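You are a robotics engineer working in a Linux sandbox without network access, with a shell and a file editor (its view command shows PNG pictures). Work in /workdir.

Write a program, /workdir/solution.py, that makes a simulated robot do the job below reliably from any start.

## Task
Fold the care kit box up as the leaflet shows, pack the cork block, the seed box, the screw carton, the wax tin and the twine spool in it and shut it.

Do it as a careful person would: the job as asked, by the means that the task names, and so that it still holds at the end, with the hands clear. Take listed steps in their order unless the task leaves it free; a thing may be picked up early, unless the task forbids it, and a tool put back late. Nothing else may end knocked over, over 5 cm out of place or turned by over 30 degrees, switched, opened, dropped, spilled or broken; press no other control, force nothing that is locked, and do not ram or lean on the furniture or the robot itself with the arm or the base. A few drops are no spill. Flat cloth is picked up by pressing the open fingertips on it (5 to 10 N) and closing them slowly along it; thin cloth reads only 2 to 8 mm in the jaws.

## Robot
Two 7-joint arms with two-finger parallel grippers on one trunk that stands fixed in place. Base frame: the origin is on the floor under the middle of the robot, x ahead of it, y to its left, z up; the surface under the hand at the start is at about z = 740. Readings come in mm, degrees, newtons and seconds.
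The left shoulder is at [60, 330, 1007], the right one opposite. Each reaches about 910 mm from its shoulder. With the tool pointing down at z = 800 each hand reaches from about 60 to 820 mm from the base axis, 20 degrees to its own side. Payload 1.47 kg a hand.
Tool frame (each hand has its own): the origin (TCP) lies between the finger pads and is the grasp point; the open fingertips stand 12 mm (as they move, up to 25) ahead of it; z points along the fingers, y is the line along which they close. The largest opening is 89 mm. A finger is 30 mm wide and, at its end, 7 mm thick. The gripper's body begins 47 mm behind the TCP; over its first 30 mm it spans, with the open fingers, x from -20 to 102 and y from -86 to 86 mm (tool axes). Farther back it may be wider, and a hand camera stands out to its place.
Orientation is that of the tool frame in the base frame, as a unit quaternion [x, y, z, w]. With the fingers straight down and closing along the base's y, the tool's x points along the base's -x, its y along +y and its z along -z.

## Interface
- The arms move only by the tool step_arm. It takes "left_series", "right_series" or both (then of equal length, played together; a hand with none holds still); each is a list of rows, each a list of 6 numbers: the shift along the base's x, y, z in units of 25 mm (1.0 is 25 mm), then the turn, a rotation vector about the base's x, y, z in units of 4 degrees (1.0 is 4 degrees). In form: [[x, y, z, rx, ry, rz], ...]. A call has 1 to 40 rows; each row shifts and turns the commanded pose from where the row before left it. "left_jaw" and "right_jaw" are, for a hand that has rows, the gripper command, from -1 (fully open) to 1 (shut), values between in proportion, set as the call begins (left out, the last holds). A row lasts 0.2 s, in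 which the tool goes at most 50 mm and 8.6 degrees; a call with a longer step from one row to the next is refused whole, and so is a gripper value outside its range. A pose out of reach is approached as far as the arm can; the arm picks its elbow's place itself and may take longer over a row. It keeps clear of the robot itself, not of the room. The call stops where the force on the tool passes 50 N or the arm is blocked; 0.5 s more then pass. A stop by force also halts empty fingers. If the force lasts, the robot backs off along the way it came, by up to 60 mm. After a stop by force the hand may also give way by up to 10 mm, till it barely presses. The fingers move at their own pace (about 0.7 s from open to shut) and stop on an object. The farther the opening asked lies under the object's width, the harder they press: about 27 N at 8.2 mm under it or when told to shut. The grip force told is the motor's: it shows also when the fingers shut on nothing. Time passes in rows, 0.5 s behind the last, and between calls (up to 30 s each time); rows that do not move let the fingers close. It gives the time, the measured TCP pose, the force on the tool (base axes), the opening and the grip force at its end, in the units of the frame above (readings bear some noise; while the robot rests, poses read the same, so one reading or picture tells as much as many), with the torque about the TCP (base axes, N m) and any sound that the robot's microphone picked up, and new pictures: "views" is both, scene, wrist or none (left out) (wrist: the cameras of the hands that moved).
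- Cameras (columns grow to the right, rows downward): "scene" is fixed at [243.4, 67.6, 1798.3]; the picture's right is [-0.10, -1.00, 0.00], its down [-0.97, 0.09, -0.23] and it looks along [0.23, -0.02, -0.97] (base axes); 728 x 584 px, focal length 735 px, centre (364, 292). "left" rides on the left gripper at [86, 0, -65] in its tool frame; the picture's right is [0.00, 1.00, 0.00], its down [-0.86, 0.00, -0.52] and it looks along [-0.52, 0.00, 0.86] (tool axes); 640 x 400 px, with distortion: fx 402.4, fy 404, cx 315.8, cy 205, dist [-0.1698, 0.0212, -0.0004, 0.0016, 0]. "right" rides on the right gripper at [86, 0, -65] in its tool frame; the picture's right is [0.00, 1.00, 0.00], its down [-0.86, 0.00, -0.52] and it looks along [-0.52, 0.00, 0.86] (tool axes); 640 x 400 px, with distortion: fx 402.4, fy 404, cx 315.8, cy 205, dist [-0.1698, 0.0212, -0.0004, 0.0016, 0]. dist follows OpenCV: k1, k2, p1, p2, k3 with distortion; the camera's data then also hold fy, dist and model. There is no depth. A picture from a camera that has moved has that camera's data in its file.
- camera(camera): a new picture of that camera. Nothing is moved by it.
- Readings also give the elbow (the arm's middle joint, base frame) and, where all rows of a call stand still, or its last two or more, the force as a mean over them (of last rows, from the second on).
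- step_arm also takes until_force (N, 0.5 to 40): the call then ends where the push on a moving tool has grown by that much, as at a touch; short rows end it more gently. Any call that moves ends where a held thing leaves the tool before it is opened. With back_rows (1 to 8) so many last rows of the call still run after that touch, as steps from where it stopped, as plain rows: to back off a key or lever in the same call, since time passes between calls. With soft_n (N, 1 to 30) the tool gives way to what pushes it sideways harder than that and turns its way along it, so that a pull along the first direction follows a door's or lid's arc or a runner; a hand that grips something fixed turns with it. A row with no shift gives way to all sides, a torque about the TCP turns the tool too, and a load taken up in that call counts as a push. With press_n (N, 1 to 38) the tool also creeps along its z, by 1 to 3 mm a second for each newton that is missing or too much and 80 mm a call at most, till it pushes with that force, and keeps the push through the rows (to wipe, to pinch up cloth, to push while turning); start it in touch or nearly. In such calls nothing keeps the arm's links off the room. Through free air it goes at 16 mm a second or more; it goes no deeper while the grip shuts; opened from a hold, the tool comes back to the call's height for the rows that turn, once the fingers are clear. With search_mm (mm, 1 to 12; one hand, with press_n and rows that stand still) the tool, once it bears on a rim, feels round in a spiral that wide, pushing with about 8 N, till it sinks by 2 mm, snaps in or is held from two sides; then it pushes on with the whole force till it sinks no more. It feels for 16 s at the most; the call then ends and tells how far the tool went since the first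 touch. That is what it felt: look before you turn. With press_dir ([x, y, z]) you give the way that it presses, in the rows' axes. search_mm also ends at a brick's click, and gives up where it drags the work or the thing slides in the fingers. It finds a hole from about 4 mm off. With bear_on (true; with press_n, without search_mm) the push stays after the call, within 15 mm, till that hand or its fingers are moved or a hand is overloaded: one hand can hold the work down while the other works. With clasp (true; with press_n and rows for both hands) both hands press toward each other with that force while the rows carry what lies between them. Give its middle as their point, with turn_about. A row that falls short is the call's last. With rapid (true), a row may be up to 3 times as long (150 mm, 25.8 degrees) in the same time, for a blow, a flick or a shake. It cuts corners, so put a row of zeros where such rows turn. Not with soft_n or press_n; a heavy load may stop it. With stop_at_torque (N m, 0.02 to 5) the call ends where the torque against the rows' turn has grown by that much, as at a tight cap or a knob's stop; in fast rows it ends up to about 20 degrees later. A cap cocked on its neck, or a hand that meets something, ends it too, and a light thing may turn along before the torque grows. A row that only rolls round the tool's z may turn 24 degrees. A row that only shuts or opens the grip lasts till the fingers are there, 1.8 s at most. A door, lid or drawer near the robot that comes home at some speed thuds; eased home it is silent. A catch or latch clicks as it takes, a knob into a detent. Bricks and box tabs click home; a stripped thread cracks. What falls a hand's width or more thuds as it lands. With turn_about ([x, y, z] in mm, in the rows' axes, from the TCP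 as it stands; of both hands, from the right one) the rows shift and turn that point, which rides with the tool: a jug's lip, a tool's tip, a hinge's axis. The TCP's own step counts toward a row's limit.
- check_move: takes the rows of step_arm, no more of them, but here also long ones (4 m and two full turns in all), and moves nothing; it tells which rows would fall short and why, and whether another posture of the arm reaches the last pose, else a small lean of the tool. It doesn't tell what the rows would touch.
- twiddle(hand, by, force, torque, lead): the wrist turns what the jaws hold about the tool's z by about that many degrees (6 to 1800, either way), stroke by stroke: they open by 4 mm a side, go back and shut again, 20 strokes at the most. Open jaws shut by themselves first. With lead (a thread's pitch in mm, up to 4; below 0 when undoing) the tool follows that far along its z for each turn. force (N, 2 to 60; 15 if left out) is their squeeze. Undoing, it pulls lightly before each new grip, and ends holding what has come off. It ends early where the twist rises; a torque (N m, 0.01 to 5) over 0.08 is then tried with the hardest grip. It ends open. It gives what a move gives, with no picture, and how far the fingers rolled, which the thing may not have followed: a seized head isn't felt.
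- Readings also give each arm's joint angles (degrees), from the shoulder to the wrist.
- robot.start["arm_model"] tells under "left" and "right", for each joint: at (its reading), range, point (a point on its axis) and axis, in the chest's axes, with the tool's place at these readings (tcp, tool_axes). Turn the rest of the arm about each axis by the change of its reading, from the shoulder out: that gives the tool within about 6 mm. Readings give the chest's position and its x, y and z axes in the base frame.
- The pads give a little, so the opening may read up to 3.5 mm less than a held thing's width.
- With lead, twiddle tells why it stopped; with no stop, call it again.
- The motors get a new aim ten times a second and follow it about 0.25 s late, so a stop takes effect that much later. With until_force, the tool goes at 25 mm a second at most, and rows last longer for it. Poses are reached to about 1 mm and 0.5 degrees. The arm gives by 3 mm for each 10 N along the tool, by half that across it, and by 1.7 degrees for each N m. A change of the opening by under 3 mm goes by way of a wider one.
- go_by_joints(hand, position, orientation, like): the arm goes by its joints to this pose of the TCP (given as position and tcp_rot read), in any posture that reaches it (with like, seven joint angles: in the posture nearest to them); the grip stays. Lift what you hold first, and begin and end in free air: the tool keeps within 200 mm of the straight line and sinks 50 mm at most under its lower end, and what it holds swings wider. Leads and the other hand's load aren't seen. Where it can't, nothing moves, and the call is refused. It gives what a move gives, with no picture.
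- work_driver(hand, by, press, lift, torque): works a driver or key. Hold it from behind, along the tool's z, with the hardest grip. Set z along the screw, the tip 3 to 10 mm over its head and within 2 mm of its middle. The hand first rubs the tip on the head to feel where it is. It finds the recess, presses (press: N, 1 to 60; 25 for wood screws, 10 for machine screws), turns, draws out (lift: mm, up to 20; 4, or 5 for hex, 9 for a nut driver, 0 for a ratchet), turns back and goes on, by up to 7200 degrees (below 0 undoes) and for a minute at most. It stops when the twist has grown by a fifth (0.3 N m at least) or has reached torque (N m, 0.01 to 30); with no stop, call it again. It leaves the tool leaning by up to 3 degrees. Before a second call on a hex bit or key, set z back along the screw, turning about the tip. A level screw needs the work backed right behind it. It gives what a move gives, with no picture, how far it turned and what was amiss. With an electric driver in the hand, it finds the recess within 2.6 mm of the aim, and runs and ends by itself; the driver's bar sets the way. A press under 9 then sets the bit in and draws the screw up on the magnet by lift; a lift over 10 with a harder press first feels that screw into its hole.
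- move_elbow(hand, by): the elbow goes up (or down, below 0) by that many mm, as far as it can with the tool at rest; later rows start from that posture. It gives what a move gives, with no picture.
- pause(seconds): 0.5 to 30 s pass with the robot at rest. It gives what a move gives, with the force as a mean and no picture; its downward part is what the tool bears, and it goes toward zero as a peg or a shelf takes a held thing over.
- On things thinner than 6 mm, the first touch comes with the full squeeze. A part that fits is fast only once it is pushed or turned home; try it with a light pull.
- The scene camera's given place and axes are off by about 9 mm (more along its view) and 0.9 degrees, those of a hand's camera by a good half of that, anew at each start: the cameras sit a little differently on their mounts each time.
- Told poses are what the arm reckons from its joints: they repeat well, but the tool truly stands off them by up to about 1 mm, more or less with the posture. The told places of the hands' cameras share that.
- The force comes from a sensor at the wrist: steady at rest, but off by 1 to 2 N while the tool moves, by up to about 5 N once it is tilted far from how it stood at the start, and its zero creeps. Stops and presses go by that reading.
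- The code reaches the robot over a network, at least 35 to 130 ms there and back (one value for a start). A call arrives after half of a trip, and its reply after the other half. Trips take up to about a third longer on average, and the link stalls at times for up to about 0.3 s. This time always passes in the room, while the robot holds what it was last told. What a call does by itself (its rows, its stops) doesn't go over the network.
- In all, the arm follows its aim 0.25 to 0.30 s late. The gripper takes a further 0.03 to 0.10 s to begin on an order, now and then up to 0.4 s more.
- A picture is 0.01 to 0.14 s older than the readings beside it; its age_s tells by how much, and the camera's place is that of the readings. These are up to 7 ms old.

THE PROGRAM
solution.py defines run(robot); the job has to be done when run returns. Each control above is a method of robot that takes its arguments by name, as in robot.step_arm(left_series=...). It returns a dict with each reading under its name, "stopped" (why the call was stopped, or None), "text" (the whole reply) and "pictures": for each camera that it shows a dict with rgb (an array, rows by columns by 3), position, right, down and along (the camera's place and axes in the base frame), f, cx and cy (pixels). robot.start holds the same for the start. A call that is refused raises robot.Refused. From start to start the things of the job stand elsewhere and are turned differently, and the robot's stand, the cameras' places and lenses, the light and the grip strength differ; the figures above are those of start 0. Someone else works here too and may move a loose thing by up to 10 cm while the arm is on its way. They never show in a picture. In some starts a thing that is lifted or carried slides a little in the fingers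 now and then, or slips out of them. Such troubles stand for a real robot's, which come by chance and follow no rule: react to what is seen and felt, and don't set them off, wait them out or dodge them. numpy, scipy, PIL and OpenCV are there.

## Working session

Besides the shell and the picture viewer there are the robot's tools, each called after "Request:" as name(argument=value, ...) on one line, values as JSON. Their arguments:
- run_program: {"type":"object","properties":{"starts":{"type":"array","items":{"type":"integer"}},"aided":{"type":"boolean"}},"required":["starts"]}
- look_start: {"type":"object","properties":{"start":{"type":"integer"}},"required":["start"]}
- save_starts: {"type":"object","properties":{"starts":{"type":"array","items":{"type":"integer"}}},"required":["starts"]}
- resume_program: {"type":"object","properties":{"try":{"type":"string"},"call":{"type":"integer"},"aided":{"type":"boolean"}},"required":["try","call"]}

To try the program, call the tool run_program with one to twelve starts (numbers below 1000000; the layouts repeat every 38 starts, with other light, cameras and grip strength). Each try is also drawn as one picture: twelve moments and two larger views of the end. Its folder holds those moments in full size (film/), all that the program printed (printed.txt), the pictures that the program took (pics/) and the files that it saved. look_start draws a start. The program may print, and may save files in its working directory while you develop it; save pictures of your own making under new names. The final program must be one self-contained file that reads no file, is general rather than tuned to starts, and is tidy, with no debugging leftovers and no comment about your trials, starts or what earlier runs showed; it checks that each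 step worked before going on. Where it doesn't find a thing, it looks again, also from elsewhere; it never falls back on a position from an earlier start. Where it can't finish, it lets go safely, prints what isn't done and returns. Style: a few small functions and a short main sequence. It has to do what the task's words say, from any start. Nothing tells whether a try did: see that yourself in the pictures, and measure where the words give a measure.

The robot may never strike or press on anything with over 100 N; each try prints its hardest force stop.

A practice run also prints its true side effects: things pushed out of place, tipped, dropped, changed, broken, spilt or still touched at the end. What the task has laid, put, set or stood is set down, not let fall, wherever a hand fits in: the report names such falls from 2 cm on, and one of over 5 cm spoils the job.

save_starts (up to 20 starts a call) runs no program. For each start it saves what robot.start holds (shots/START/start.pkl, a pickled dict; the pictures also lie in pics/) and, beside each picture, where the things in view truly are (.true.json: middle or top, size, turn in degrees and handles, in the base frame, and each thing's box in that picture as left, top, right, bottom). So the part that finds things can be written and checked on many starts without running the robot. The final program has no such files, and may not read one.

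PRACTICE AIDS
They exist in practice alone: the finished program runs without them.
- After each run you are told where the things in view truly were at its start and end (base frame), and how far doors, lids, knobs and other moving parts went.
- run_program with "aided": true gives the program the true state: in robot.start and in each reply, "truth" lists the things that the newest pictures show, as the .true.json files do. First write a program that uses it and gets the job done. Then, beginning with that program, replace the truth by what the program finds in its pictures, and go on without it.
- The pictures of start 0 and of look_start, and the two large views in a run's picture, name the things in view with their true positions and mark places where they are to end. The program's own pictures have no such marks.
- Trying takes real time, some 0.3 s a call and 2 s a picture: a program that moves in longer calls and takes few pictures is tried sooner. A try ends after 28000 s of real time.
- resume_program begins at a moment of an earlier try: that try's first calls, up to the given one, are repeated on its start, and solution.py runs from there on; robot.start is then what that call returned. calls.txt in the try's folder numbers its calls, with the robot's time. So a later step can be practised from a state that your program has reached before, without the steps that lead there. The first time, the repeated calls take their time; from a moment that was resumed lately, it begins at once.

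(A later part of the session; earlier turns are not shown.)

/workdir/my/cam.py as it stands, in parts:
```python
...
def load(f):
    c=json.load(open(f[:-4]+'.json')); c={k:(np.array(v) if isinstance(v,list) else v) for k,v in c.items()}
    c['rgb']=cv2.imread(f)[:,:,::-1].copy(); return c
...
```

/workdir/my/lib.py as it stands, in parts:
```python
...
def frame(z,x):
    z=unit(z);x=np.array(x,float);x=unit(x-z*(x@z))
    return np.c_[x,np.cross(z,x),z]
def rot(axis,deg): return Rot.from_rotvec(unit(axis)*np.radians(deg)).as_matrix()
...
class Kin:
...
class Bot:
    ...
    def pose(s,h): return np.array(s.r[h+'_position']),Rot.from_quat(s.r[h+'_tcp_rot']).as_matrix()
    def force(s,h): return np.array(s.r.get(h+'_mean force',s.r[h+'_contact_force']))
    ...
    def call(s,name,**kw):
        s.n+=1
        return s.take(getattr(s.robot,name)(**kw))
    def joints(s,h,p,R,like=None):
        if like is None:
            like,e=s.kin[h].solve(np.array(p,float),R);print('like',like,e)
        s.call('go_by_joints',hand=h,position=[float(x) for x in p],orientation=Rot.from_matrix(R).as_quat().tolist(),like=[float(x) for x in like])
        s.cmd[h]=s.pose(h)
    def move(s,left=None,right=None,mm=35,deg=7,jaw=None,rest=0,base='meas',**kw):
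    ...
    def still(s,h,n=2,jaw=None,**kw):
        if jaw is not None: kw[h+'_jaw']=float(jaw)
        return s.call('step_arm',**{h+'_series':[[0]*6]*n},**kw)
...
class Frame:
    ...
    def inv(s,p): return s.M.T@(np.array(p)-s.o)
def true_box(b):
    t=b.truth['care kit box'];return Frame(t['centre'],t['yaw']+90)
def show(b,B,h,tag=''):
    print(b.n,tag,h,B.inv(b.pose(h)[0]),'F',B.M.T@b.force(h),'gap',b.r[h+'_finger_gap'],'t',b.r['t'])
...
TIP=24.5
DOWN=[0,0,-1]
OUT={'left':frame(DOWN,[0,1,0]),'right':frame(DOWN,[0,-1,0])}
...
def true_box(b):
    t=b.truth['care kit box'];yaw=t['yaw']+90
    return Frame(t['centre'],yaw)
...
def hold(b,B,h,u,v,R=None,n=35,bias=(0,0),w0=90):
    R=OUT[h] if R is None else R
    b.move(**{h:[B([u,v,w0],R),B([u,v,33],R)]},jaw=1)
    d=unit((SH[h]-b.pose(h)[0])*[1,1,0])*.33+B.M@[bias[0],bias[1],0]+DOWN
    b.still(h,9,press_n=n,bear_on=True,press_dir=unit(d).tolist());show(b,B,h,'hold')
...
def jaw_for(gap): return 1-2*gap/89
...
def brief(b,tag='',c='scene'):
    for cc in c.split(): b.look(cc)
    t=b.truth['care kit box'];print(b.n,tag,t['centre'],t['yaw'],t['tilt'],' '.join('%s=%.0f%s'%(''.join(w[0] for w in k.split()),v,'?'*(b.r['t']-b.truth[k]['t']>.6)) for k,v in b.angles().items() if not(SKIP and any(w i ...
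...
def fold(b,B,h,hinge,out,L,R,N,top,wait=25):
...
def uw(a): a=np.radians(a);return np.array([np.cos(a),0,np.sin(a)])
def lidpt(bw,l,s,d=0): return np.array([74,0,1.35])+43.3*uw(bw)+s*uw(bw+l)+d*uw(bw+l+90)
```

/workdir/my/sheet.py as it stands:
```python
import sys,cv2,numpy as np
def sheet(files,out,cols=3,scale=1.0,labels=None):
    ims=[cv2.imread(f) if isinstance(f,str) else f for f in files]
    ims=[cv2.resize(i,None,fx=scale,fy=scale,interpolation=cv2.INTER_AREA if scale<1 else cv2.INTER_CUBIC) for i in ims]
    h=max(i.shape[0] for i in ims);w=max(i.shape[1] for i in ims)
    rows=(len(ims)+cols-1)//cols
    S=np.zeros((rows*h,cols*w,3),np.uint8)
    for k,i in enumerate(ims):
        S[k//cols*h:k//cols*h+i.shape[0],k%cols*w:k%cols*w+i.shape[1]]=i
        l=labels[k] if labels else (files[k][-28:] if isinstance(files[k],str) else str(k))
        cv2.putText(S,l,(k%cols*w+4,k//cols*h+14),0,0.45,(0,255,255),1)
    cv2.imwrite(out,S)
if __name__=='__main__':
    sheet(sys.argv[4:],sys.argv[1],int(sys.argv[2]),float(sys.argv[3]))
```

```bash
cd /workdir; cut -c1-100 runs/027_start4/printed.txt | sed -n '14,22p'
cat > my/e1.py <<'E'
SKIP=('side','front','top','inner','ear')
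def over(b,B,h,hinge,out,L,R,top,wait=25):
    o=np.array([out[0],out[1],0.]);c=np.array([hinge[0],hinge[1],0.])
    def P(th,r,dw=0):
        a=np.radians(th)
        return B(c+o*(r*np.cos(a)+1.35*np.sin(a)+15)+[0,0,TIP+1.35+r*np.sin(a)-1.35*np.cos(a)+dw],R)
    W=lambda d,w:B(c+o*(d+15)+[0,0,TIP+w],R)
    b.move(**{h:[W(25,60),W(25,20)]},mm=20)
    b.move(**{h:[P(a,L*.75,-1) for a in np.linspace(90,top,5)]},mm=9,rest=wait)
    b.move(**{h:[P(a,L*.75,2) for a in np.linspace(top,95,4)[1:]]+[P(60,L,-8),W(L*.6,70)]},mm=20);brief(b,'rest',h)
def run(robot):
    import pickle
    b=Bot(robot);brief(b);B=true_box(b);R=OUT['right'];L=OUT['left'];F=frame(DOWN,[1,0,0])
    m=pickle.load(open('/workdir/shots/4/start.pkl','rb'))['arm_model'];b.kin={h:Kin(m[h]) for h in m if h in ('left','right')}
    over(b,B,'left',(198,96.3),(0,1),35.2,L,154)
    b.move(right=B([170,-30,90],R));b.move(right=B([198,-150,100],R),left=B([160,45,90],L));brief(b);B=true_box(b)
    hold(b,B,'left',160,45,bias=(.1,-.1))
    over(b,B,'right',(198,-96.3),(0,-1),35.2,R,154)
    b.move(right=[B([250,-100,100],R),B([310,-30,90],F)]);brief(b);B=true_box(b)
    fold(b,B,'right',(256,-40),(1,0),35,F,20,108,wait=2)
    b.move(left=B([150,50,110],L),right=B([256,-50,110],R));brief(b);B=true_box(b)
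    b.move(left=[B([-69,70,110],L),B([-69,70,45],L)],jaw=jaw_for(35));b.still('left',4,jaw=1)
    def G(bw,l,f=92,d=36):
        return B(lidpt(bw,l,138.7)+d*uw(bw+l+f)+[0,-50,0],frame(-uw(bw+l+f),[0,-1,0]))
    b.move(right=[G(0,0,90,d=90),G(0,0,90)],jaw=jaw_for(60));b.still('right',4,jaw=1);show(b,B,'right')
    b.move(right=[G(10,0,85),G(20,0,78),G(30,0,72),G(40,-3,68),G(50,-4,68),G(60,-5,68)],mm=14,deg=4,rest=10);brief(b)
    b.move(right=[G(40,0,65),G(25,0,65)],mm=14,deg=4);b.still('right',4,jaw=jaw_for(35));b.move(right=G(25,0,65,d=80));brief(b)
    P=lambda u,w:B([u+15,-40,w+TIP],F)
    b.move(right=[P(230,170),P(272,130),P(270,40)],jaw=1)
    A=lambda a,r=176,dw=-18:P(74+r*np.cos(np.radians(a)),r*np.sin(np.radians(a))+dw)
    b.move(right=[A(a) for a in (22,30,40,50)]+[P(150,125),P(110,140),P(70,142),P(30,135)],mm=12,rest=5);brief(b)
    b.move(right=[P(110,145),P(200,130),P(250,170)],mm=25);brief(b)
    B=Frame([480,-170],0)
    b.move(left=B([-69,70,45],L),right=B([230,-60,170],F),mm=12,deg=2);b.still('left',4,jaw=jaw_for(35));b.move(left=[B([-69,70,130],L),B([-90,120,190],L)]);brief(b);B=true_box(b)
    S=rot([0,1,0],-20)@frame(DOWN,[-1,0,0])
    b.joints('left',*B([-130,60,190],S))
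    b.move(left=[B([-115,0,100],S),B([-100,0,35],S),B([-94,0,35],S)],jaw=-1);brief(b)
    if np.linalg.norm(B.inv(b.pose('left')[0])-[-94,0,35])>4: return
    P=lambda u,w:B([u+15,0,w+TIP],F)
    b.move(right=[P(225,140),P(222,85)],jaw=1)
    b.move(right=[P(u,w) for u,w in ((195,95),(150,122),(110,130),(70,125),(40,110))],mm=12);show(b,B,'right');brief(b)
    b.move(right=[P(u,w) for u,w in ((20,90),(6,72))],mm=12);show(b,B,'right');brief(b)
    if b.truth['lid']['now']>85: return
    b.move(left=[B([-100,0,59],S),B([-82,0,59],S)],mm=8);show(b,B,'left');brief(b)
    for u,w in ((3,62),(2,56)):
        b.move(right=P(u,w),mm=6);show(b,B,'right');brief(b)
    b.move(left=[B([-97,0,59],S),B([-96,0,35],S)],mm=8);brief(b)
    for u,w in ((1,48),(0,44),(0,41)):
        b.move(right=P(u,w),mm=6);show(b,B,'right');brief(b)
        if b.r['stopped'] or b.force('right')[2]>20: break
    b.call('pause',seconds=8);brief(b)
    b.move(right=[P(0,50)],mm=3);brief(b)
    b.move(right=[P(0,70)],mm=8);brief(b)
    b.move(right=[P(0,150)],mm=12);brief(b,'','scene right')
    b.call('pause',seconds=10);brief(b,'','scene right')
E
cat my/lib.py my/e1.py > solution.py
```

```text
27 low left [197.6 151.1  24.7] F [-0.4  1.2  2.8] gap 0.0 t 252.1
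28 lifted left [200.6 138.8  47.4] F [-2.4 14.2  5.1] gap 0.0 t 255.9
29 lifted2 left [199.4 116.7  55.4] F [1.1 3.7 1.8] gap 0.0 t 257.5
30 lifted [411.0, -178.0, 742.0] -90.0 0 ls=89 rs=89 lfe=90 rfe=90 lbe=83 rbe=83 wt=82 iw=97 fw=89 l
32 over left [198.6  94.4  43.8] F [-0.2  3.9  1.6] gap 0.0 t 268.0
33  [411.0, -178.0, 742.0] -90.0 0 ls=89 rs=89 lfe=90 rfe=90 lbe=83 rbe=83 wt=82 iw=97 fw=89 llw=138
35 rest [411.0, -178.0, 742.0] -90.0 0 ls=89 rs=89 lfe=90 rfe=90 lbe=83 rbe=83 wt=82 iw=97 fw=89 llw
38  [411.0, -178.0, 742.0] -90.0 0 ls=89 rs=89 lfe=90 rfe=90 lbe=83 rbe=83 wt=82 iw=97 fw=89 llw=80 
40 hold left [149.6  50.8  27.1] F [-6.9  3.8 24.3] gap 0.0 t 279.2
```

Request:
resume_program(try="runs/041_start4", call=159, aided=true)

```text
start 4: the program ran to its end; ended at 379 s after 55 calls; force stops 0; side effects: kit front is still touched; kit lid is still touched; picture: runs/042_start4/film.png
truly, at the start (base frame, mm): care kit box middle [501.0, -241.0, 741.0], turned -85.0 degrees; cork block middle [542.0, 221.0, 763.0], turned -90.0 degrees; care kit box inside top [503.0, -241.0, 743.0], turned -85.0 degrees; seed box middle [634.0, 265.0, 762.0], turned -89.0 degrees; screw carton middle [628.0, 170.0, 765.0], turned -98.0 degrees; wax tin middle [454.0, 273.0, 763.0], turned -93.0 degrees; twine spool middle [450.0, 178.0, 767.0], turned -93.0 degrees; goods board middle [540.0, 222.0, 746.0], turned -93.0 degrees; care kit box left front ear middle [392.0, -128.0, 741.0], turned to -0.0 degrees (shut 90.0, open 0.0); care kit box front wall middle [406.0, -250.0, 741.0], turned to -0.0 degrees (shut 90.0, open 0.0); care kit box left side middle [490.0, -118.0, 741.0], turned to 0.0 degrees (shut 90.0, open 0.0);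 care kit box wall top middle [381.0, -252.0, 741.0], turned to -0.0 degrees (shut 90.0, open 0.0); care kit box inner wall middle [357.0, -254.0, 741.0], turned to -0.0 degrees (shut 90.0, open 0.0); care kit box left back ear middle [584.0, -109.0, 741.0], turned to 0.0 degrees (shut 90.0, open 0.0); care kit box back wall middle [597.0, -232.0, 741.0], turned to -0.0 degrees (shut 90.0, open 0.0); care kit box right front ear middle [415.0, -372.0, 741.0], turned to -0.0 degrees (shut 90.0, open 0.0)
truly, at the end (base frame, mm): care kit box middle [480.0, -170.0, 741.0], turned -90.0 degrees; cork block middle [542.0, 221.0, 763.0], turned -90.0 degrees; care kit box inside top [482.0, -170.0, 743.0], turned -90.0 degrees; seed box middle [634.0, 265.0, 762.0], turned -89.0 degrees; screw carton middle [628.0, 170.0, 765.0], turned -98.0 degrees; wax tin middle [454.0, 273.0, 763.0], turned -93.0 degrees; twine spool middle [450.0, 178.0, 767.0], turned -93.0 degrees; care kit box front wall middle [406.0, -170.0, 763.0], turned to 89.4 degrees (shut 90.0, open 0.0); care kit box wall top middle [409.0, -170.0, 785.0], turned to 83.3 degrees (shut 90.0, open 0.0); care kit box inner wall middle [413.0, -170.0, 764.0], turned to 95.6 degrees (shut 90.0, open 0.0); care kit box lid middle [530.0, -170.0, 790.0], turned to 128.0 degrees (shut 90.0, open 0.0); care kit box lid flap middle [452.0, -170.0, 813.0], turned to 48.1 degrees (shut 90.0, open 0.0); care kit box back wall middle [574.0, -170.0, 751.0], turned to 26.8 degrees (shut 90.0, open 0.0); care kit box left lid wing middle [521.0, -76.0, 777.0], turned to 99.7 degrees (shut 90.0, open 0.0); care kit box right lid wing middle [521.0, -265.0, 777.0], turned to 99.7 degrees (shut 90.0, open 0.0); care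 kit box left back ear middle [527.0, -72.0, 763.0], turned to 172.0 degrees (shut 90.0, open 0.0)
truly, parts that move: care kit box left front ear turns from 90 (shut) to 0 (open) degrees: -0 at the start, -26.6 to 148.9 on the way, 89.5 at the end; care kit box front wall turns from 90 (shut) to 0 (open) degrees: -0 at the start, -0 to 90.5 on the way, 89.4 at the end; care kit box left side turns from 90 (shut) to 0 (open) degrees: 0 at the start, 0 to 145.6 on the way, 88.8 at the end; care kit box wall top turns from 90 (shut) to 0 (open) degrees: -0 at the start, -0 to 124.7 on the way, 83.3 at the end; care kit box inner wall turns from 90 (shut) to 0 (open) degrees: -0 at the start, -0 to 108.6 on the way, 95.6 at the end; care kit box left back ear turns from 90 (shut) to 0 (open) degrees: 0 at the start, -26.5 to 172 on the way, 172 at the end; care kit box back wall turns from 90 (shut) to 0 (open) degrees: -0 at the start, -0.3 to 28.3 on the way, 26.8 at the end; care kit box right front ear turns from 90 (shut) to 0 (open) degrees: -0 at the start, -22.9 to 150.5 on the way, 89.5 at the end
1  [411.0, -178.0, 742.0] -90.0 0 rlw=79 llw=80
5 rest [411.0, -178.0, 742.0] -90.0 0 rlw=79 llw=89
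8  [411.0, -178.0, 742.0] -90.0 0 rlw=79 llw=89
10 hold left [159.2  44.5  26.9] F [-6.6  5.8 24.4] gap 0.0 t 288.9
14 rest [411.0, -178.0, 742.0] -90.0 0 rlw=90 llw=89
16  [412.0, -178.0, 742.0] -90.0 0 rlw=90 llw=89
18 low right [310.2 -40.1  24.2] F [ 1.5 -0.3  2.6] gap 0.0 t 307.8
19 lifted right [282.7 -45.4  54.1] F [ 9.8 -5.2  6.3] gap 0.0 t 311.6
20 lifted2 right [261.9 -40.2  55.9] F [0.4 0.2 0.6] gap 0.0 t 313.2
21 lifted [408.0, -174.0, 742.0] -93.0 0 rlw=90 llw=89 lf=31
23 over right [266.3 -39.4  52.7] F [4.5 0.2 2.6] gap 0.0 t 318.4
24  [408.0, -174.0, 742.0] -93.0 0 rlw=90 llw=89 lf=89
26 rest [408.0, -174.0, 742.0] -93.0 0 rlw=90 llw=89 lf=45
28  [404.0, -169.0, 742.0] -92.0 0 rlw=90 llw=89 lf=45
32  right [256.9 -49.5  45.6] F [-0.4 -0.2  7.6] gap 3.2 t 332.3
34  [405.0, -169.0, 742.0] -93.0 1 l=48 rlw=90 llw=89 bw=14 lf=59
38  [406.0, -169.0, 742.0] -92.0 0 l=21 rlw=90 llw=89? lf=48
41  [405.0, -170.0, 743.0] -93.0 1 l=98 rlw=103 llw=102 lf=48
43  [406.0, -169.0, 742.0] -92.0 0 l=48 rlw=90 llw=102? bw=10 lf=48
47  [481.0, -170.0, 741.0] -90.0 0 l=47 rlw=90 llw=89 bw=9? lf=48
like [  52.2    7.3   10.5  118.   -25.9   48.2 -101.1] 0.017621808529151937
50  [481.0, -170.0, 741.0] -90.0 0 l=47 rlw=90 llw=89? bw=9? lf=48
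52  right [ 55.4  -0.5 135. ] F [ 2.4 -0.2  0.8] gap 0.0 t 377.4
53  [480.0, -171.0, 742.0] -90.0 1 l=101 rlw=103 llw=102 bw=28 lf=48
54  right [20.8 -0.1 96.4] F [ 1.7 -0.6  1.4] gap 0.0 t 379.1
55  [480.0, -170.0, 741.0] -90.0 0 l=128 rlw=100 llw=100 bw=27 lf=48
```

```bash
cd /workdir
cat > my/e1.py <<'E'
SKIP=('side','front','top','inner','ear')
def run(robot):
    import pickle
    b=Bot(robot);brief(b);B=true_box(b);R=OUT['right'];L=OUT['left'];F=frame(DOWN,[1,0,0])
    m=pickle.load(open('/workdir/shots/4/start.pkl','rb'))['arm_model'];b.kin={h:Kin(m[h]) for h in m if h in ('left','right')}
    b.move(left=[B([-70,70,110],L),B([-70,70,45],L)],jaw=jaw_for(35));b.still('left',4,jaw=1)
    b.move(right=[B([266,-50,90],R),B([266,-50,36],R)],jaw=jaw_for(60));show(b,B,'right')
    b.move(right=B([258,-50,36],R),jaw=jaw_for(20),rest=2)
    b.move(right=B([256,-50,36],R),jaw=1,rest=3);show(b,B,'right');brief(b)
    p0=B.inv(b.pose('right')[0])-[256,0,1.35]
    def G(a,back=0,pull=3,d=0):
        M=rot([0,1,0],back-a);return B(np.array([74,0,1.35])+(182+pull)*uw(a)+M@(p0+[0,0,d]),M@R)
    b.move(right=[G(a,a*.4) for a in (5,15,30,45,55)],mm=14,deg=4,rest=10);show(b,B,'right');brief(b)
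    b.move(right=[G(40,22),G(25,22)],mm=14,deg=4);b.still('right',4,jaw=jaw_for(45));b.move(right=G(25,22,d=45));brief(b)
    P=lambda u,w:B([u+15,-40,w+TIP],F)
    b.move(right=[P(230,170),P(278,130),P(276,40)],jaw=1)
    A=lambda a,r=176,dw=-18:P(74+r*np.cos(np.radians(a)),r*np.sin(np.radians(a))+dw)
    b.move(right=[P(255,45)]+[A(a) for a in (26,32,40,50)]+[P(150,125),P(110,140),P(70,142),P(30,135)],mm=12,rest=5);brief(b)
    b.move(right=[P(110,145),P(200,130),P(250,170)],mm=25);brief(b)
    if b.truth['lid']['now']>25: return
    B=Frame([480,-170],0)
    b.move(left=B([-70,70,45],L),right=B([240,-60,170],F),mm=12,deg=2);b.still('left',4,jaw=jaw_for(35));b.move(left=[B([-69,70,130],L),B([-90,120,190],L)]);brief(b);B=true_box(b)
    S=rot([0,1,0],-20)@frame(DOWN,[-1,0,0])
    b.joints('left',*B([-130,60,190],S))
    b.move(left=[B([-115,0,100],S),B([-100,0,35],S),B([-94,0,35],S)],jaw=-1);brief(b)
    if np.linalg.norm(B.inv(b.pose('left')[0])-[-94,0,35])>4: return
    P=lambda u,w:B([u+15,0,w+TIP],F)
    b.move(right=[P(228,140),P(225,85)],jaw=1)
    b.move(right=[P(u,w) for u,w in ((195,95),(150,122),(110,130),(70,125),(40,110))],mm=12);show(b,B,'right');brief(b)
    b.move(right=[P(u,w) for u,w in ((20,90),(6,72))],mm=12);show(b,B,'right');brief(b)
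    if b.truth['lid']['now']>85: return
    b.move(left=[B([-102,0,59],S),B([-82,0,59],S)],mm=8);show(b,B,'left');brief(b)
    for u,w in ((3,62),(2,56)):
        b.move(right=P(u,w),mm=6);show(b,B,'right');brief(b)
    b.move(left=[B([-97,0,59],S),B([-98,0,35],S)],mm=8);brief(b)
    for u,w in ((1,48),(0,44),(0,41)):
        b.move(right=P(u,w),mm=6);show(b,B,'right');brief(b)
        if b.r['stopped'] or b.force('right')[2]>20: break
    b.call('pause',seconds=8);brief(b)
    b.move(right=[P(0,50)],mm=3);brief(b)
    b.move(right=[P(0,70)],mm=8);brief(b)
    b.move(right=[P(0,150)],mm=12);brief(b,'','scene right')
    b.call('pause',seconds=10);brief(b,'','scene right')
E
cat my/lib.py my/e1.py > solution.py
```

```text
(no output)
```

Request:
resume_program(try="runs/042_start4", call=187, aided=true)

```text
start 4: the program ran to its end; ended at 414 s after 56 calls; force stops 0; side effects: kit front is still touched; kit flap is still touched; picture: runs/043_start4/film.png
truly, at the start (base frame, mm): care kit box middle [501.0, -241.0, 741.0], turned -85.0 degrees; cork block middle [542.0, 221.0, 763.0], turned -90.0 degrees; care kit box inside top [503.0, -241.0, 743.0], turned -85.0 degrees; seed box middle [634.0, 265.0, 762.0], turned -89.0 degrees; screw carton middle [628.0, 170.0, 765.0], turned -98.0 degrees; wax tin middle [454.0, 273.0, 763.0], turned -93.0 degrees; twine spool middle [450.0, 178.0, 767.0], turned -93.0 degrees; goods board middle [540.0, 222.0, 746.0], turned -93.0 degrees; care kit box left front ear middle [392.0, -128.0, 741.0], turned to -0.0 degrees (shut 90.0, open 0.0); care kit box front wall middle [406.0, -250.0, 741.0], turned to -0.0 degrees (shut 90.0, open 0.0); care kit box left side middle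 [490.0, -118.0, 741.0], turned to 0.0 degrees (shut 90.0, open 0.0); care kit box wall top middle [381.0, -252.0, 741.0], turned to -0.0 degrees (shut 90.0, open 0.0); care kit box inner wall middle [357.0, -254.0, 741.0], turned to -0.0 degrees (shut 90.0, open 0.0); care kit box left back ear middle [584.0, -109.0, 741.0], turned to 0.0 degrees (shut 90.0, open 0.0); care kit box back wall middle [597.0, -232.0, 741.0], turned to -0.0 degrees (shut 90.0, open 0.0); care kit box right front ear middle [415.0, -372.0, 741.0], turned to -0.0 degrees (shut 90.0, open 0.0)
truly, at the end (base frame, mm): care kit box middle [493.0, -171.0, 741.0], turned -90.0 degrees; cork block middle [542.0, 221.0, 763.0], turned -90.0 degrees; care kit box inside top [495.0, -171.0, 743.0], turned -90.0 degrees; seed box middle [634.0, 265.0, 762.0], turned -89.0 degrees; screw carton middle [628.0, 170.0, 765.0], turned -98.0 degrees; wax tin middle [454.0, 273.0, 763.0], turned -93.0 degrees; twine spool middle [450.0, 178.0, 767.0], turned -93.0 degrees; care kit box wall top middle [422.0, -172.0, 785.0], turned to 83.2 degrees (shut 90.0, open 0.0); care kit box lid flap middle [475.0, -171.0, 897.0], turned to -16.8 degrees (shut 90.0, open 0.0); care kit box front wall middle [419.0, -172.0, 763.0], turned to 89.3 degrees (shut 90.0, open 0.0); care kit box inner wall middle [426.0, -172.0, 764.0], turned to 95.8 degrees (shut 90.0, open 0.0); care kit box lid middle [531.0, -171.0, 832.0], turned to 60.7 degrees (shut 90.0, open 0.0); care kit box left lid wing middle [517.0, -74.0, 823.0], turned to 88.3 degrees (shut 90.0, open 0.0); care kit box right lid wing middle [518.0, -268.0, 823.0], turned to 88.8 degrees (shut 90.0, open 0.0); care kit box left side middle [492.0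, -69.0, 763.0], turned to 89.1 degrees (shut 90.0, open 0.0); care kit box right side middle [493.0, -273.0, 763.0], turned to 89.1 degrees (shut 90.0, open 0.0)
truly, parts that move: care kit box left front ear turns from 90 (shut) to 0 (open) degrees: -0 at the start, -0 to -0 on the way, -0 at the end; care kit box front wall turns from 90 (shut) to 0 (open) degrees: -0 at the start, -0 to 90.5 on the way, 89.3 at the end; care kit box left side turns from 90 (shut) to 0 (open) degrees: 0 at the start, 0 to 89.1 on the way, 89.1 at the end; care kit box wall top turns from 90 (shut) to 0 (open) degrees: -0 at the start, -0 to 83.2 on the way, 83.2 at the end; care kit box inner wall turns from 90 (shut) to 0 (open) degrees: -0 at the start, -0 to 98.2 on the way, 95.8 at the end; care kit box left back ear turns from 90 (shut) to 0 (open) degrees: 0 at the start, 0 to 90.1 on the way, 89.2 at the end; care kit box back wall turns from 90 (shut) to 0 (open) degrees: -0 at the start, -0.3 to 90.6 on the way, 73.5 at the end; care kit box right front ear turns from 90 (shut) to 0 (open) degrees: -0 at the start, -0 to -0 on the way, -0 at the end
1  [404.0, -169.0, 742.0] -92.0 0 llw=89 lf=45 rlw=90
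4  right [266.3 -49.8  36.5] F [ 0.5 -0.1  0.3] gap 60.0 t 330.5
6  right [255.9 -48.7  39.8] F [-0.3  0.1  7.9] gap 3.2 t 333.1
7  [405.0, -169.0, 742.0] -92.0 0 llw=89 lf=89 rlw=90
8  right [157.7 -49.9 178.8] F [2.3 1.2 1.9] gap 3.2 t 339.0
9  [403.0, -169.0, 741.0] -93.0 0 llw=89 l=17 lf=65 rlw=90
13  [404.0, -168.0, 742.0] -92.0 0 llw=89? l=4 lf=48 bw=16 rlw=90
16  [404.0, -168.0, 743.0] -93.0 1 llw=89 l=24 lf=48 bw=16? rlw=90
18  [404.0, -168.0, 742.0] -92.0 0 llw=89? l=8 lf=48 bw=40 rlw=90
22  [481.0, -169.0, 741.0] -90.0 0 llw=89 l=8 lf=48 bw=40? rlw=90
like [  52.2    7.1   10.5  118.3  -25.8   48.2 -101.2] 0.01771612485801938
25  [481.0, -169.0, 741.0] -90.0 0 llw=89? l=8 lf=48 bw=40? rlw=90
27  right [ 54.8   0.  135.2] F [ 2.4 -0.7  1.3] gap 0.0 t 378.4
28  [480.0, -169.0, 741.0] -90.0 0 llw=89 l=26 lf=48 bw=91 rlw=90
29  right [21.1  0.  96.2] F [1.8 0.6 1.8] gap 0.0 t 380.1
30  [480.0, -169.0, 741.0] -90.0 0 llw=89 l=68 lf=48 bw=91 rlw=90
31  left [-84.3   0.1  57.2] F [-4.2  0.3 -1.2] gap 88.7 t 382.3
32  [480.0, -170.0, 741.0] -90.0 0 llw=89 l=67 lf=67 bw=88 rlw=90
33  right [24.5 -0.6 95.1] F [ 9.8 -4.  15.9] gap 0.0 t 383.6
34  [480.0, -169.0, 741.0] -90.0 0 llw=89 l=75 lf=52 bw=85 rlw=90
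35  right [23.2 -0.5 86.1] F [18.  -4.6 20.2] gap 0.0 t 384.9
36  [482.0, -169.0, 750.0] -90.0 6 llw=88 l=89 lf=7 bw=87 rlw=89
38  [495.0, -170.0, 741.0] -90.0 0 llw=88 l=90 lf=-43 bw=90 rlw=89
39  right [14.6  0.8 70.9] F [-0.5  0.6  4.1] gap 0.0 t 388.0
40  [500.0, -170.0, 741.0] -90.0 0 llw=88 l=92 lf=-31 bw=88 rlw=89
41  right [15.3  0.2 70.3] F [-2.2  0.3  6.7] gap 0.0 t 389.0
42  [501.0, -171.0, 741.0] -90.0 0 llw=88 l=92 lf=-30 bw=88 rlw=89
43  right [15.6  0.2 70. ] F [-5.1 -0.4 14.9] gap 0.0 t 389.9
44  [501.0, -171.0, 741.0] -90.0 0 llw=88 l=93 lf=-30 bw=87 rlw=89
46  [501.0, -171.0, 741.0] -90.0 0 llw=88 l=93 lf=-32 bw=87 rlw=89
48  [501.0, -171.0, 741.0] -90.0 0 llw=88 l=93 lf=-28 bw=87 rlw=89
50  [502.0, -171.0, 741.0] -90.0 0 llw=88 l=82 lf=-18 bw=86 rlw=89
53  [493.0, -171.0, 741.0] -90.0 0 llw=88 l=61 lf=-17 bw=74 rlw=89
56  [493.0, -171.0, 741.0] -90.0 0 llw=88 l=61 lf=-17 bw=74? rlw=89
```

```bash
cd /workdir; cat > my/e1.py <<'E'
SKIP=('side','front','top','inner','ear')
def run(robot):
    b=Bot(robot);brief(b);B=true_box(b);R=OUT['right'];L=OUT['left'];F=frame(DOWN,[1,0,0])
    S=rot([0,1,0],-20)@frame(DOWN,[-1,0,0])
    P=lambda u,w:B([u+15,0,w+TIP],F)
    def C(c): return B(np.array(c,float)-S[:,2]*12+S[:,0]*15,S)
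    def K(l,f,r=26,off=1.35): return C(lidpt(90.5,l,138.7)+r*uw(90.5+l+f)+off*uw(l+f+.5))
    b.move(left=[B([-122,0,40],S),B([-122,0,108],S),K(68,48,off=14)],mm=20);show(b,B,'left');brief(b)
    for f in (48,65,85,102):
        b.move(left=K(68,f),mm=6);show(b,B,'left');brief(b)
    b.move(right=P(3,62),left=C([-64,0,54]),mm=4);show(b,B,'right');brief(b)
    b.move(right=P(2,56),mm=6);show(b,B,'right');brief(b)
    b.move(left=[B([-110,0,65],S)],mm=8);brief(b)
    for u,w in ((1,48),(0,44),(0,41)):
        b.move(right=P(u,w),mm=6);show(b,B,'right');brief(b)
        if b.r['stopped'] or b.force('right')[2]>20: break
    b.call('pause',seconds=8);brief(b)
    b.move(right=[P(0,50)],mm=3);brief(b)
    b.move(right=[P(0,70)],mm=8);brief(b)
    b.move(right=[P(0,150)],mm=12);brief(b,'','scene right')
    b.call('pause',seconds=10);brief(b,'','scene right')
E
cat my/lib.py my/e1.py > solution.py
```

```text
(no output)
```

Request:
resume_program(try="runs/043_start4", call=217, aided=true)

```text
start 4: the program ran to its end; ended at 421 s after 35 calls; force stops 0; side effects: kit flap is still touched; picture: runs/044_start4/film.png
truly, at the start (base frame, mm): care kit box middle [501.0, -241.0, 741.0], turned -85.0 degrees; cork block middle [542.0, 221.0, 763.0], turned -90.0 degrees; care kit box inside top [503.0, -241.0, 743.0], turned -85.0 degrees; seed box middle [634.0, 265.0, 762.0], turned -89.0 degrees; screw carton middle [628.0, 170.0, 765.0], turned -98.0 degrees; wax tin middle [454.0, 273.0, 763.0], turned -93.0 degrees; twine spool middle [450.0, 178.0, 767.0], turned -93.0 degrees; goods board middle [540.0, 222.0, 746.0], turned -93.0 degrees; care kit box left front ear middle [392.0, -128.0, 741.0], turned to -0.0 degrees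 (shut 90.0, open 0.0); care kit box front wall middle [406.0, -250.0, 741.0], turned to -0.0 degrees (shut 90.0, open 0.0); care kit box left side middle [490.0, -118.0, 741.0], turned to 0.0 degrees (shut 90.0, open 0.0); care kit box wall top middle [381.0, -252.0, 741.0], turned to -0.0 degrees (shut 90.0, open 0.0); care kit box inner wall middle [357.0, -254.0, 741.0], turned to -0.0 degrees (shut 90.0, open 0.0); care kit box left back ear middle [584.0, -109.0, 741.0], turned to 0.0 degrees (shut 90.0, open 0.0); care kit box back wall middle [597.0, -232.0, 741.0], turned to -0.0 degrees (shut 90.0, open 0.0); care kit box right front ear middle [415.0, -372.0, 741.0], turned to -0.0 degrees (shut 90.0, open 0.0)
truly, at the end (base frame, mm): care kit box middle [488.0, -169.0, 741.0], turned -90.0 degrees; cork block middle [542.0, 221.0, 763.0], turned -90.0 degrees; care kit box inside top [490.0, -169.0, 743.0], turned -90.0 degrees; seed box middle [634.0, 265.0, 762.0], turned -89.0 degrees; screw carton middle [628.0, 170.0, 765.0], turned -98.0 degrees; wax tin middle [454.0, 273.0, 763.0], turned -93.0 degrees; twine spool middle [450.0, 178.0, 767.0], turned -93.0 degrees; care kit box lid flap middle [472.0, -169.0, 898.0], turned to -3.6 degrees (shut 90.0, open 0.0); care kit box wall top middle [417.0, -168.0, 785.0], turned to 90.1 degrees (shut 90.0, open 0.0); care kit box front wall middle [414.0, -168.0, 763.0], turned to 89.3 degrees (shut 90.0, open 0.0); care kit box inner wall middle [421.0, -169.0, 763.0], turned to 88.9 degrees (shut 90.0, open 0.0); care kit box lid middle [529.0, -169.0, 834.0], turned to 60.5 degrees (shut 90.0, open 0.0); care kit box right lid wing middle [515.0, -266.0, 825.0], turned to 90.4 degrees (shut 90.0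, open 0.0); care kit box left lid wing middle [516.0, -72.0, 825.0], turned to 89.1 degrees (shut 90.0, open 0.0); care kit box right side middle [488.0, -271.0, 763.0], turned to 89.1 degrees (shut 90.0, open 0.0); care kit box left side middle [489.0, -67.0, 763.0], turned to 89.1 degrees (shut 90.0, open 0.0)
truly, parts that move: care kit box left front ear turns from 90 (shut) to 0 (open) degrees: -0 at the start, -0 to -0 on the way, -0 at the end; care kit box front wall turns from 90 (shut) to 0 (open) degrees: -0 at the start, -0 to 90.5 on the way, 89.3 at the end; care kit box left side turns from 90 (shut) to 0 (open) degrees: 0 at the start, 0 to 89.1 on the way, 89.1 at the end; care kit box wall top turns from 90 (shut) to 0 (open) degrees: -0 at the start, -0 to 90.1 on the way, 90.1 at the end; care kit box inner wall turns from 90 (shut) to 0 (open) degrees: -0 at the start, -0 to 98.2 on the way, 88.9 at the end; care kit box left back ear turns from 90 (shut) to 0 (open) degrees: 0 at the start, 0 to 90.1 on the way, 90 at the end; care kit box back wall turns from 90 (shut) to 0 (open) degrees: -0 at the start, -0.1 to 90.6 on the way, 86.4 at the end; care kit box right front ear turns from 90 (shut) to 0 (open) degrees: -0 at the start, -0 to -0 on the way, -0 at the end
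1  [480.0, -169.0, 741.0] -90.0 0 l=68 lf=48 bw=91 rlw=90 llw=89
2  left [-102.2   -0.4  103. ] F [ 0.2 -0.7  0.1] gap 88.7 t 382.4
3  [480.0, -169.0, 741.0] -90.0 0 l=68 lf=48 bw=91 rlw=90 llw=89
4  left [-97.4  -0.3  90.6] F [ 0.3 -0.2  0.3] gap 88.7 t 383.7
5  [480.0, -169.0, 741.0] -90.0 0 l=68 lf=48 bw=91 rlw=90 llw=89
6  left [-93.5   1.1  85.7] F [-0.7 -0.4  0.8] gap 88.7 t 384.8
7  [483.0, -168.0, 741.0] -90.0 0 l=70 lf=53 bw=90 rlw=90 llw=89
8  left [-87.   -0.5  78.2] F [ 0.3 -0.3  0.9] gap 88.7 t 386.7
9  [492.0, -169.0, 741.0] -90.0 0 l=72 lf=53 bw=90 rlw=90 llw=89
10  left [-79.4   0.4  75.7] F [-0.1 -0.3  0.5] gap 88.7 t 388.0
11  [500.0, -169.0, 741.0] -90.0 0 l=73 lf=53 bw=90 rlw=90 llw=89
12  right [17.6  0.3 86.5] F [0.4 0.1 1.1] gap 0.0 t 389.5
13  [500.0, -169.0, 741.0] -90.0 0 l=79 lf=50 bw=91 rlw=90 llw=89
14  right [17.1  0.5 80.8] F [1.1 0.1 1.4] gap 0.0 t 390.7
15  [499.0, -169.0, 741.0] -90.0 0 l=83 lf=49 bw=91 rlw=90 llw=89
17  [499.0, -169.0, 741.0] -90.0 0 l=83 lf=49 bw=91 rlw=90 llw=89
18  right [16.8 -0.2 75.5] F [-0.3 -0.3  7.5] gap 0.0 t 393.3
19  [499.0, -169.0, 741.0] -90.0 0 l=86 lf=32 bw=90 rlw=90 llw=89
20  right [17.   0.  72.9] F [-2.2 -1.5 14.3] gap 0.0 t 394.5
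21  [499.0, -169.0, 741.0] -90.0 0 l=88 lf=12 bw=90 rlw=90 llw=89
22  right [17.6  0.  71.4] F [-1.1 -2.6 24.5] gap 0.0 t 395.6
23  [499.0, -169.0, 741.0] -90.0 0 l=90 lf=-2 bw=89 rlw=90 llw=89
25  [499.0, -169.0, 741.0] -90.0 0 l=93 lf=-27 bw=87 rlw=90 llw=89
27  [496.0, -169.0, 741.0] -90.0 0 l=92 lf=-23 bw=88 rlw=90 llw=89
29  [493.0, -169.0, 741.0] -90.0 0 l=84 lf=-5 bw=86 rlw=90 llw=89
32  [488.0, -169.0, 741.0] -90.0 0 l=60 lf=-4 bw=86? rlw=90 llw=89
35  [488.0, -169.0, 741.0] -90.0 0 l=60 lf=-4 bw=86? rlw=90 llw=89
```

```bash
cd /workdir
cat > my/e1.py <<'E'
SKIP=('side','front','top','inner','ear')
def run(robot):
    import pickle
    b=Bot(robot);brief(b);B=true_box(b);R=OUT['right'];L=OUT['left'];F=frame(DOWN,[1,0,0])
    m=pickle.load(open('/workdir/shots/4/start.pkl','rb'))['arm_model'];b.kin={h:Kin(m[h]) for h in m if h in ('left','right')}
    p0=B.inv(b.pose('right')[0])-[256,0,1.35]
    def G(a,back=0,pull=3,d=0):
        M=rot([0,1,0],back-a);return B(np.array([74,0,1.35])+(182+pull)*uw(a)+M@(p0+[0,0,d]),M@R)
    b.move(right=[G(0,-14,0),G(0,-30,0)],deg=4,rest=15);brief(b,'','right')
    b.move(right=[G(a,a*.4) for a in (5,15,30,45,55)],mm=14,deg=4,rest=10);show(b,B,'right');brief(b)
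    b.move(right=[G(40,22),G(25,22)],mm=14,deg=4);b.still('right',4,jaw=jaw_for(45));b.move(right=G(25,22,d=45));brief(b)
    P=lambda u,w:B([u+15,-40,w+TIP],F)
    b.move(right=[P(230,170),P(278,130),P(276,40)],jaw=1)
    A=lambda a,r=176,dw=-18:P(74+r*np.cos(np.radians(a)),r*np.sin(np.radians(a))+dw)
    b.move(right=[P(255,45)]+[A(a) for a in (26,32,40,50)]+[P(150,125),P(110,140),P(70,142),P(30,135)],mm=12,rest=5);brief(b)
    b.move(right=[P(110,145),P(200,130),P(250,170)],mm=25);brief(b)
    if b.truth['lid']['now']>25: return
    B=Frame([480,-170],0)
    b.move(left=B([-70,70,45],L),right=B([240,-60,170],F),mm=12,deg=2);b.still('left',4,jaw=jaw_for(35));b.move(left=[B([-69,70,130],L),B([-90,120,190],L)]);brief(b);B=true_box(b)
    S=rot([0,1,0],-20)@frame(DOWN,[-1,0,0]);T=rot([0,1,0],-8)@frame(DOWN,[-1,0,0])
    b.joints('left',*B([-130,60,190],S))
    b.move(left=[B([-115,0,100],S),B([-100,0,35],S),B([-94,0,35],S)],jaw=-1);brief(b)
    if np.linalg.norm(B.inv(b.pose('left')[0])-[-94,0,35])>4: return
    P=lambda u,w:B([u+15,0,w+TIP],F)
    Lp=lambda l,r:P(*lidpt(90.5,l,r,-1.35)[::2])
    b.move(right=[P(228,140),P(225,85)],jaw=1)
    b.move(right=[P(u,w) for u,w in ((195,95),(150,122),(110,130),(70,125))]+[Lp(25,70),Lp(45,57),Lp(58,57),Lp(70,57)],mm=10);show(b,B,'right');brief(b)
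    if b.truth['lid']['now']>80: return
    def C(c,S=T): return B(np.array(c,float)-S[:,2]*12+S[:,0]*15,S)
    def K(l,f): return C(lidpt(90.5,l,138.7)+35*uw(90.5+l+f)+[-1,0,-4])
    b.move(left=[C([-92,0,35],S),C([-90,0,62]),K(70,64)],mm=10);show(b,B,'left');brief(b)
    for f in (75,88,102):
        b.move(left=K(70,f),mm=4);show(b,B,'left');brief(b)
    b.move(right=Lp(76,57),left=C([-63,0,48.5]),mm=2);show(b,B,'right');brief(b)
    b.move(right=Lp(83,57),mm=3);show(b,B,'right');brief(b)
    if b.force('right')[2]>12: return
    b.move(left=[C([-95,0,55],S)],mm=8);brief(b)
    for l in (89,93,97):
        b.move(right=Lp(l,57),mm=6);show(b,B,'right');brief(b)
        if b.r['stopped'] or b.force('right')[2]>15: break
    b.call('pause',seconds=8);brief(b)
    b.move(right=[Lp(85,57)],mm=3);brief(b)
    b.move(right=[P(17,70)],mm=8);brief(b)
    b.move(right=[P(17,150)],mm=12);brief(b,'','scene right')
    b.call('pause',seconds=10);brief(b,'','scene right')
E
cat my/lib.py my/e1.py > solution.py
```

```text
(no output)
```

Request:
resume_program(try="runs/043_start4", call=194, aided=true)

```text
start 4: the program ran to its end; ended at 427 s after 56 calls; force stops 0; side effects: none; picture: runs/045_start4/film.png
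truly, at the start (base frame, mm): care kit box middle [501.0, -241.0, 741.0], turned -85.0 degrees; cork block middle [542.0, 221.0, 763.0], turned -90.0 degrees; care kit box inside top [503.0, -241.0, 743.0], turned -85.0 degrees; seed box middle [634.0, 265.0, 762.0], turned -89.0 degrees; screw carton middle [628.0, 170.0, 765.0], turned -98.0 degrees; wax tin middle [454.0, 273.0, 763.0], turned -93.0 degrees; twine spool middle [450.0, 178.0, 767.0], turned -93.0 degrees; goods board middle [540.0, 222.0, 746.0], turned -93.0 degrees; care kit box left front ear middle [392.0, -128.0, 741.0], turned to -0.0 degrees (shut 90.0, open 0.0); care kit box front wall middle [406.0, -250.0, 741.0], turned to -0.0 degrees (shut 90.0, open 0.0); care kit box left side middle [490.0, -118.0, 741.0], turned to 0.0 degrees (shut 90.0, open 0.0); care kit box wall top middle [381.0, -252.0, 741.0], turned to -0.0 degrees (shut 90.0, open 0.0); care kit box inner wall middle [357.0, -254.0, 741.0], turned to -0.0 degrees (shut 90.0, open 0.0); care kit box left back ear middle [584.0, -109.0, 741.0], turned to 0.0 degrees (shut 90.0, open 0.0); care kit box back wall middle [597.0, -232.0, 741.0], turned to -0.0 degrees (shut 90.0, open 0.0); care kit box right front ear middle [415.0, -372.0, 741.0], turned to -0.0 degrees (shut 90.0, open 0.0)
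truly, at the end (base frame, mm): care kit box middle [479.0, -171.0, 741.0], turned -90.0 degrees; cork block middle [542.0, 221.0, 763.0], turned -90.0 degrees; care kit box inside top [480.0, -171.0, 743.0], turned -90.0 degrees; seed box middle [634.0, 265.0, 762.0], turned -89.0 degrees; screw carton middle [628.0, 170.0, 765.0], turned -98.0 degrees; wax tin middle [454.0, 273.0, 763.0], turned -93.0 degrees; twine spool middle [450.0, 178.0, 767.0], turned -93.0 degrees; care kit box wall top middle [408.0, -171.0, 785.0], turned to 83.7 degrees (shut 90.0, open 0.0); care kit box front wall middle [404.0, -171.0, 763.0], turned to 89.3 degrees (shut 90.0, open 0.0); care kit box inner wall middle [411.0, -171.0, 764.0], turned to 95.3 degrees (shut 90.0, open 0.0); care kit box lid flap middle [416.0, -171.0, 766.0], turned to 85.9 degrees (shut 90.0, open 0.0); care kit box lid middle [486.0, -171.0, 784.0], turned to 93.6 degrees (shut 90.0, open 0.0); care kit box left lid wing middle [483.0, -74.0, 767.0], turned to 89.1 degrees (shut 90.0, open 0.0); care kit box left side middle [479.0, -69.0, 763.0], turned to 89.6 degrees (shut 90.0, open 0.0); care kit box right lid wing middle [483.0, -268.0, 767.0], turned to 90.4 degrees (shut 90.0, open 0.0); care kit box right side middle [479.0, -273.0, 763.0], turned to 89.6 degrees (shut 90.0, open 0.0)
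truly, parts that move: care kit box left front ear turns from 90 (shut) to 0 (open) degrees: -0 at the start, -0 to -0 on the way, -0 at the end; care kit box front wall turns from 90 (shut) to 0 (open) degrees: -0 at the start, -0 to 90.5 on the way, 89.3 at the end; care kit box left side turns from 90 (shut) to 0 (open) degrees: 0 at the start, 0 to 89.6 on the way, 89.6 at the end; care kit box wall top turns from 90 (shut) to 0 (open) degrees: -0 at the start, -0 to 83.7 on the way, 83.7 at the end; care kit box inner wall turns from 90 (shut) to 0 (open) degrees: -0 at the start, -0 to 98.2 on the way, 95.3 at the end; care kit box left back ear turns from 90 (shut) to 0 (open) degrees: 0 at the start, 0 to 90.1 on the way, 89.3 at the end; care kit box back wall turns from 90 (shut) to 0 (open) degrees: -0 at the start, -0.3 to 90.6 on the way, 87.1 at the end; care kit box right front ear turns from 90 (shut) to 0 (open) degrees: -0 at the start, -0 to -0 on the way, -0 at the end
1  [405.0, -169.0, 742.0] -92.0 0 lf=89 rlw=90 llw=89
3  [405.0, -168.0, 742.0] -92.0 0 lf=120 rlw=90 llw=89?
4  right [156.9 -50.  179.4] F [2.1 1.5 1. ] gap 3.2 t 345.4
5  [403.0, -169.0, 742.0] -93.0 0 lf=66 rlw=90 l=14 llw=89
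9  [405.0, -168.0, 742.0] -92.0 0 lf=66 rlw=90 llw=89? bw=16
12  [404.0, -169.0, 743.0] -93.0 1 lf=67 rlw=90 l=24 llw=89 bw=16?
14  [404.0, -168.0, 742.0] -92.0 0 lf=67 rlw=90 l=8 llw=89? bw=41
18  [481.0, -170.0, 741.0] -90.0 0 lf=67 rlw=90 l=8 llw=89 bw=40
like [  52.2    7.3   10.5  118.   -25.9   48.2 -101.1] 0.017621808529151937
21  [482.0, -170.0, 741.0] -90.0 0 lf=67 rlw=90 l=8 llw=89? bw=40?
23  right [35.5  0.6 90.9] F [2.3 0.7 2.2] gap 0.0 t 387.1
24  [480.0, -170.0, 741.0] -90.0 0 lf=67 rlw=90? l=68 llw=89 bw=91
25  left [-99.4   0.2  72. ] F [ 0.1 -0.1  0.2] gap 88.7 t 389.2
26  [480.0, -170.0, 741.0] -90.0 0 lf=67 rlw=90 l=68 llw=89 bw=91
27  left [-94.1  -0.5  67.9] F [-0.5 -0.1  0.1] gap 88.7 t 390.4
28  [481.0, -170.0, 741.0] -90.0 0 lf=69 rlw=90 l=68 llw=89 bw=90
29  left [-87.8  -0.4  64.3] F [-1.4 -1.1 -0.1] gap 88.7 t 391.5
30  [481.0, -170.0, 741.0] -90.0 0 lf=82 rlw=90 l=68 llw=89 bw=90
   ! left hand out of reach, approached as far as the arm can: row 2 (row 2: the arm would meet the other arm; short by 3.0 mm and 0.0 degrees)
31  left [-86.1  -0.4  64.2] F [-1.7 -1.2 -0.4] gap 88.7 t 392.6
32  [481.0, -170.0, 741.0] -90.0 0 lf=85 rlw=90 l=68 llw=89 bw=90
33  right [34.8  0.6 86.4] F [2.1 0.2 7.2] gap 0.0 t 395.4
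34  [481.0, -170.0, 741.0] -90.0 0 lf=98 rlw=90 l=74 llw=89 bw=90
35  right [32.8  0.5 77.1] F [3.6 0.9 8.2] gap 0.0 t 397.1
36  [481.0, -170.0, 741.0] -90.0 0 lf=98 rlw=90 l=83 llw=89 bw=90
38  [479.0, -171.0, 741.0] -90.0 0 lf=93 rlw=90 l=87 llw=89 bw=90
39  right [31.2 -0.6 71.1] F [-1.1 -0.5  3.3] gap 0.0 t 399.9
40  [480.0, -171.0, 741.0] -90.0 0 lf=91 rlw=90? l=89 llw=89 bw=90
41  right [32.   0.1 69.9] F [-2.1 -2.1  7.6] gap 0.0 t 400.8
42  [481.0, -171.0, 741.0] -90.0 0 lf=90 rlw=90? l=91 llw=89 bw=90
43  right [33.   0.6 68.6] F [-6.1 -3.2 20.1] gap 0.0 t 401.9
44  [482.0, -170.0, 741.0] -90.0 0 lf=87 rlw=90? l=93 llw=89 bw=90
46  [482.0, -170.0, 741.0] -90.0 0 lf=85 rlw=90? l=95 llw=89 bw=88
48  [479.0, -171.0, 741.0] -90.0 0 lf=88 rlw=90? l=92 llw=89 bw=90
50  [479.0, -171.0, 741.0] -90.0 0 lf=86 rlw=90? l=94 llw=89 bw=87
53  [479.0, -171.0, 741.0] -90.0 0 lf=86 rlw=90 l=94 llw=89 bw=87?
56  [479.0, -171.0, 741.0] -90.0 0 lf=86 rlw=90 l=94 llw=89 bw=87?
```

```bash
cd /workdir; cp my/e1.py my/close_ok.py
f=$(ls runs/045_start4/pics/*right.png | tail -1); g=$(ls runs/045_start4/pics/*scene.png | tail -1); python3 my/sheet.py /tmp/s.png 2 0.9 $f $g
```

```text
(no output)
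```

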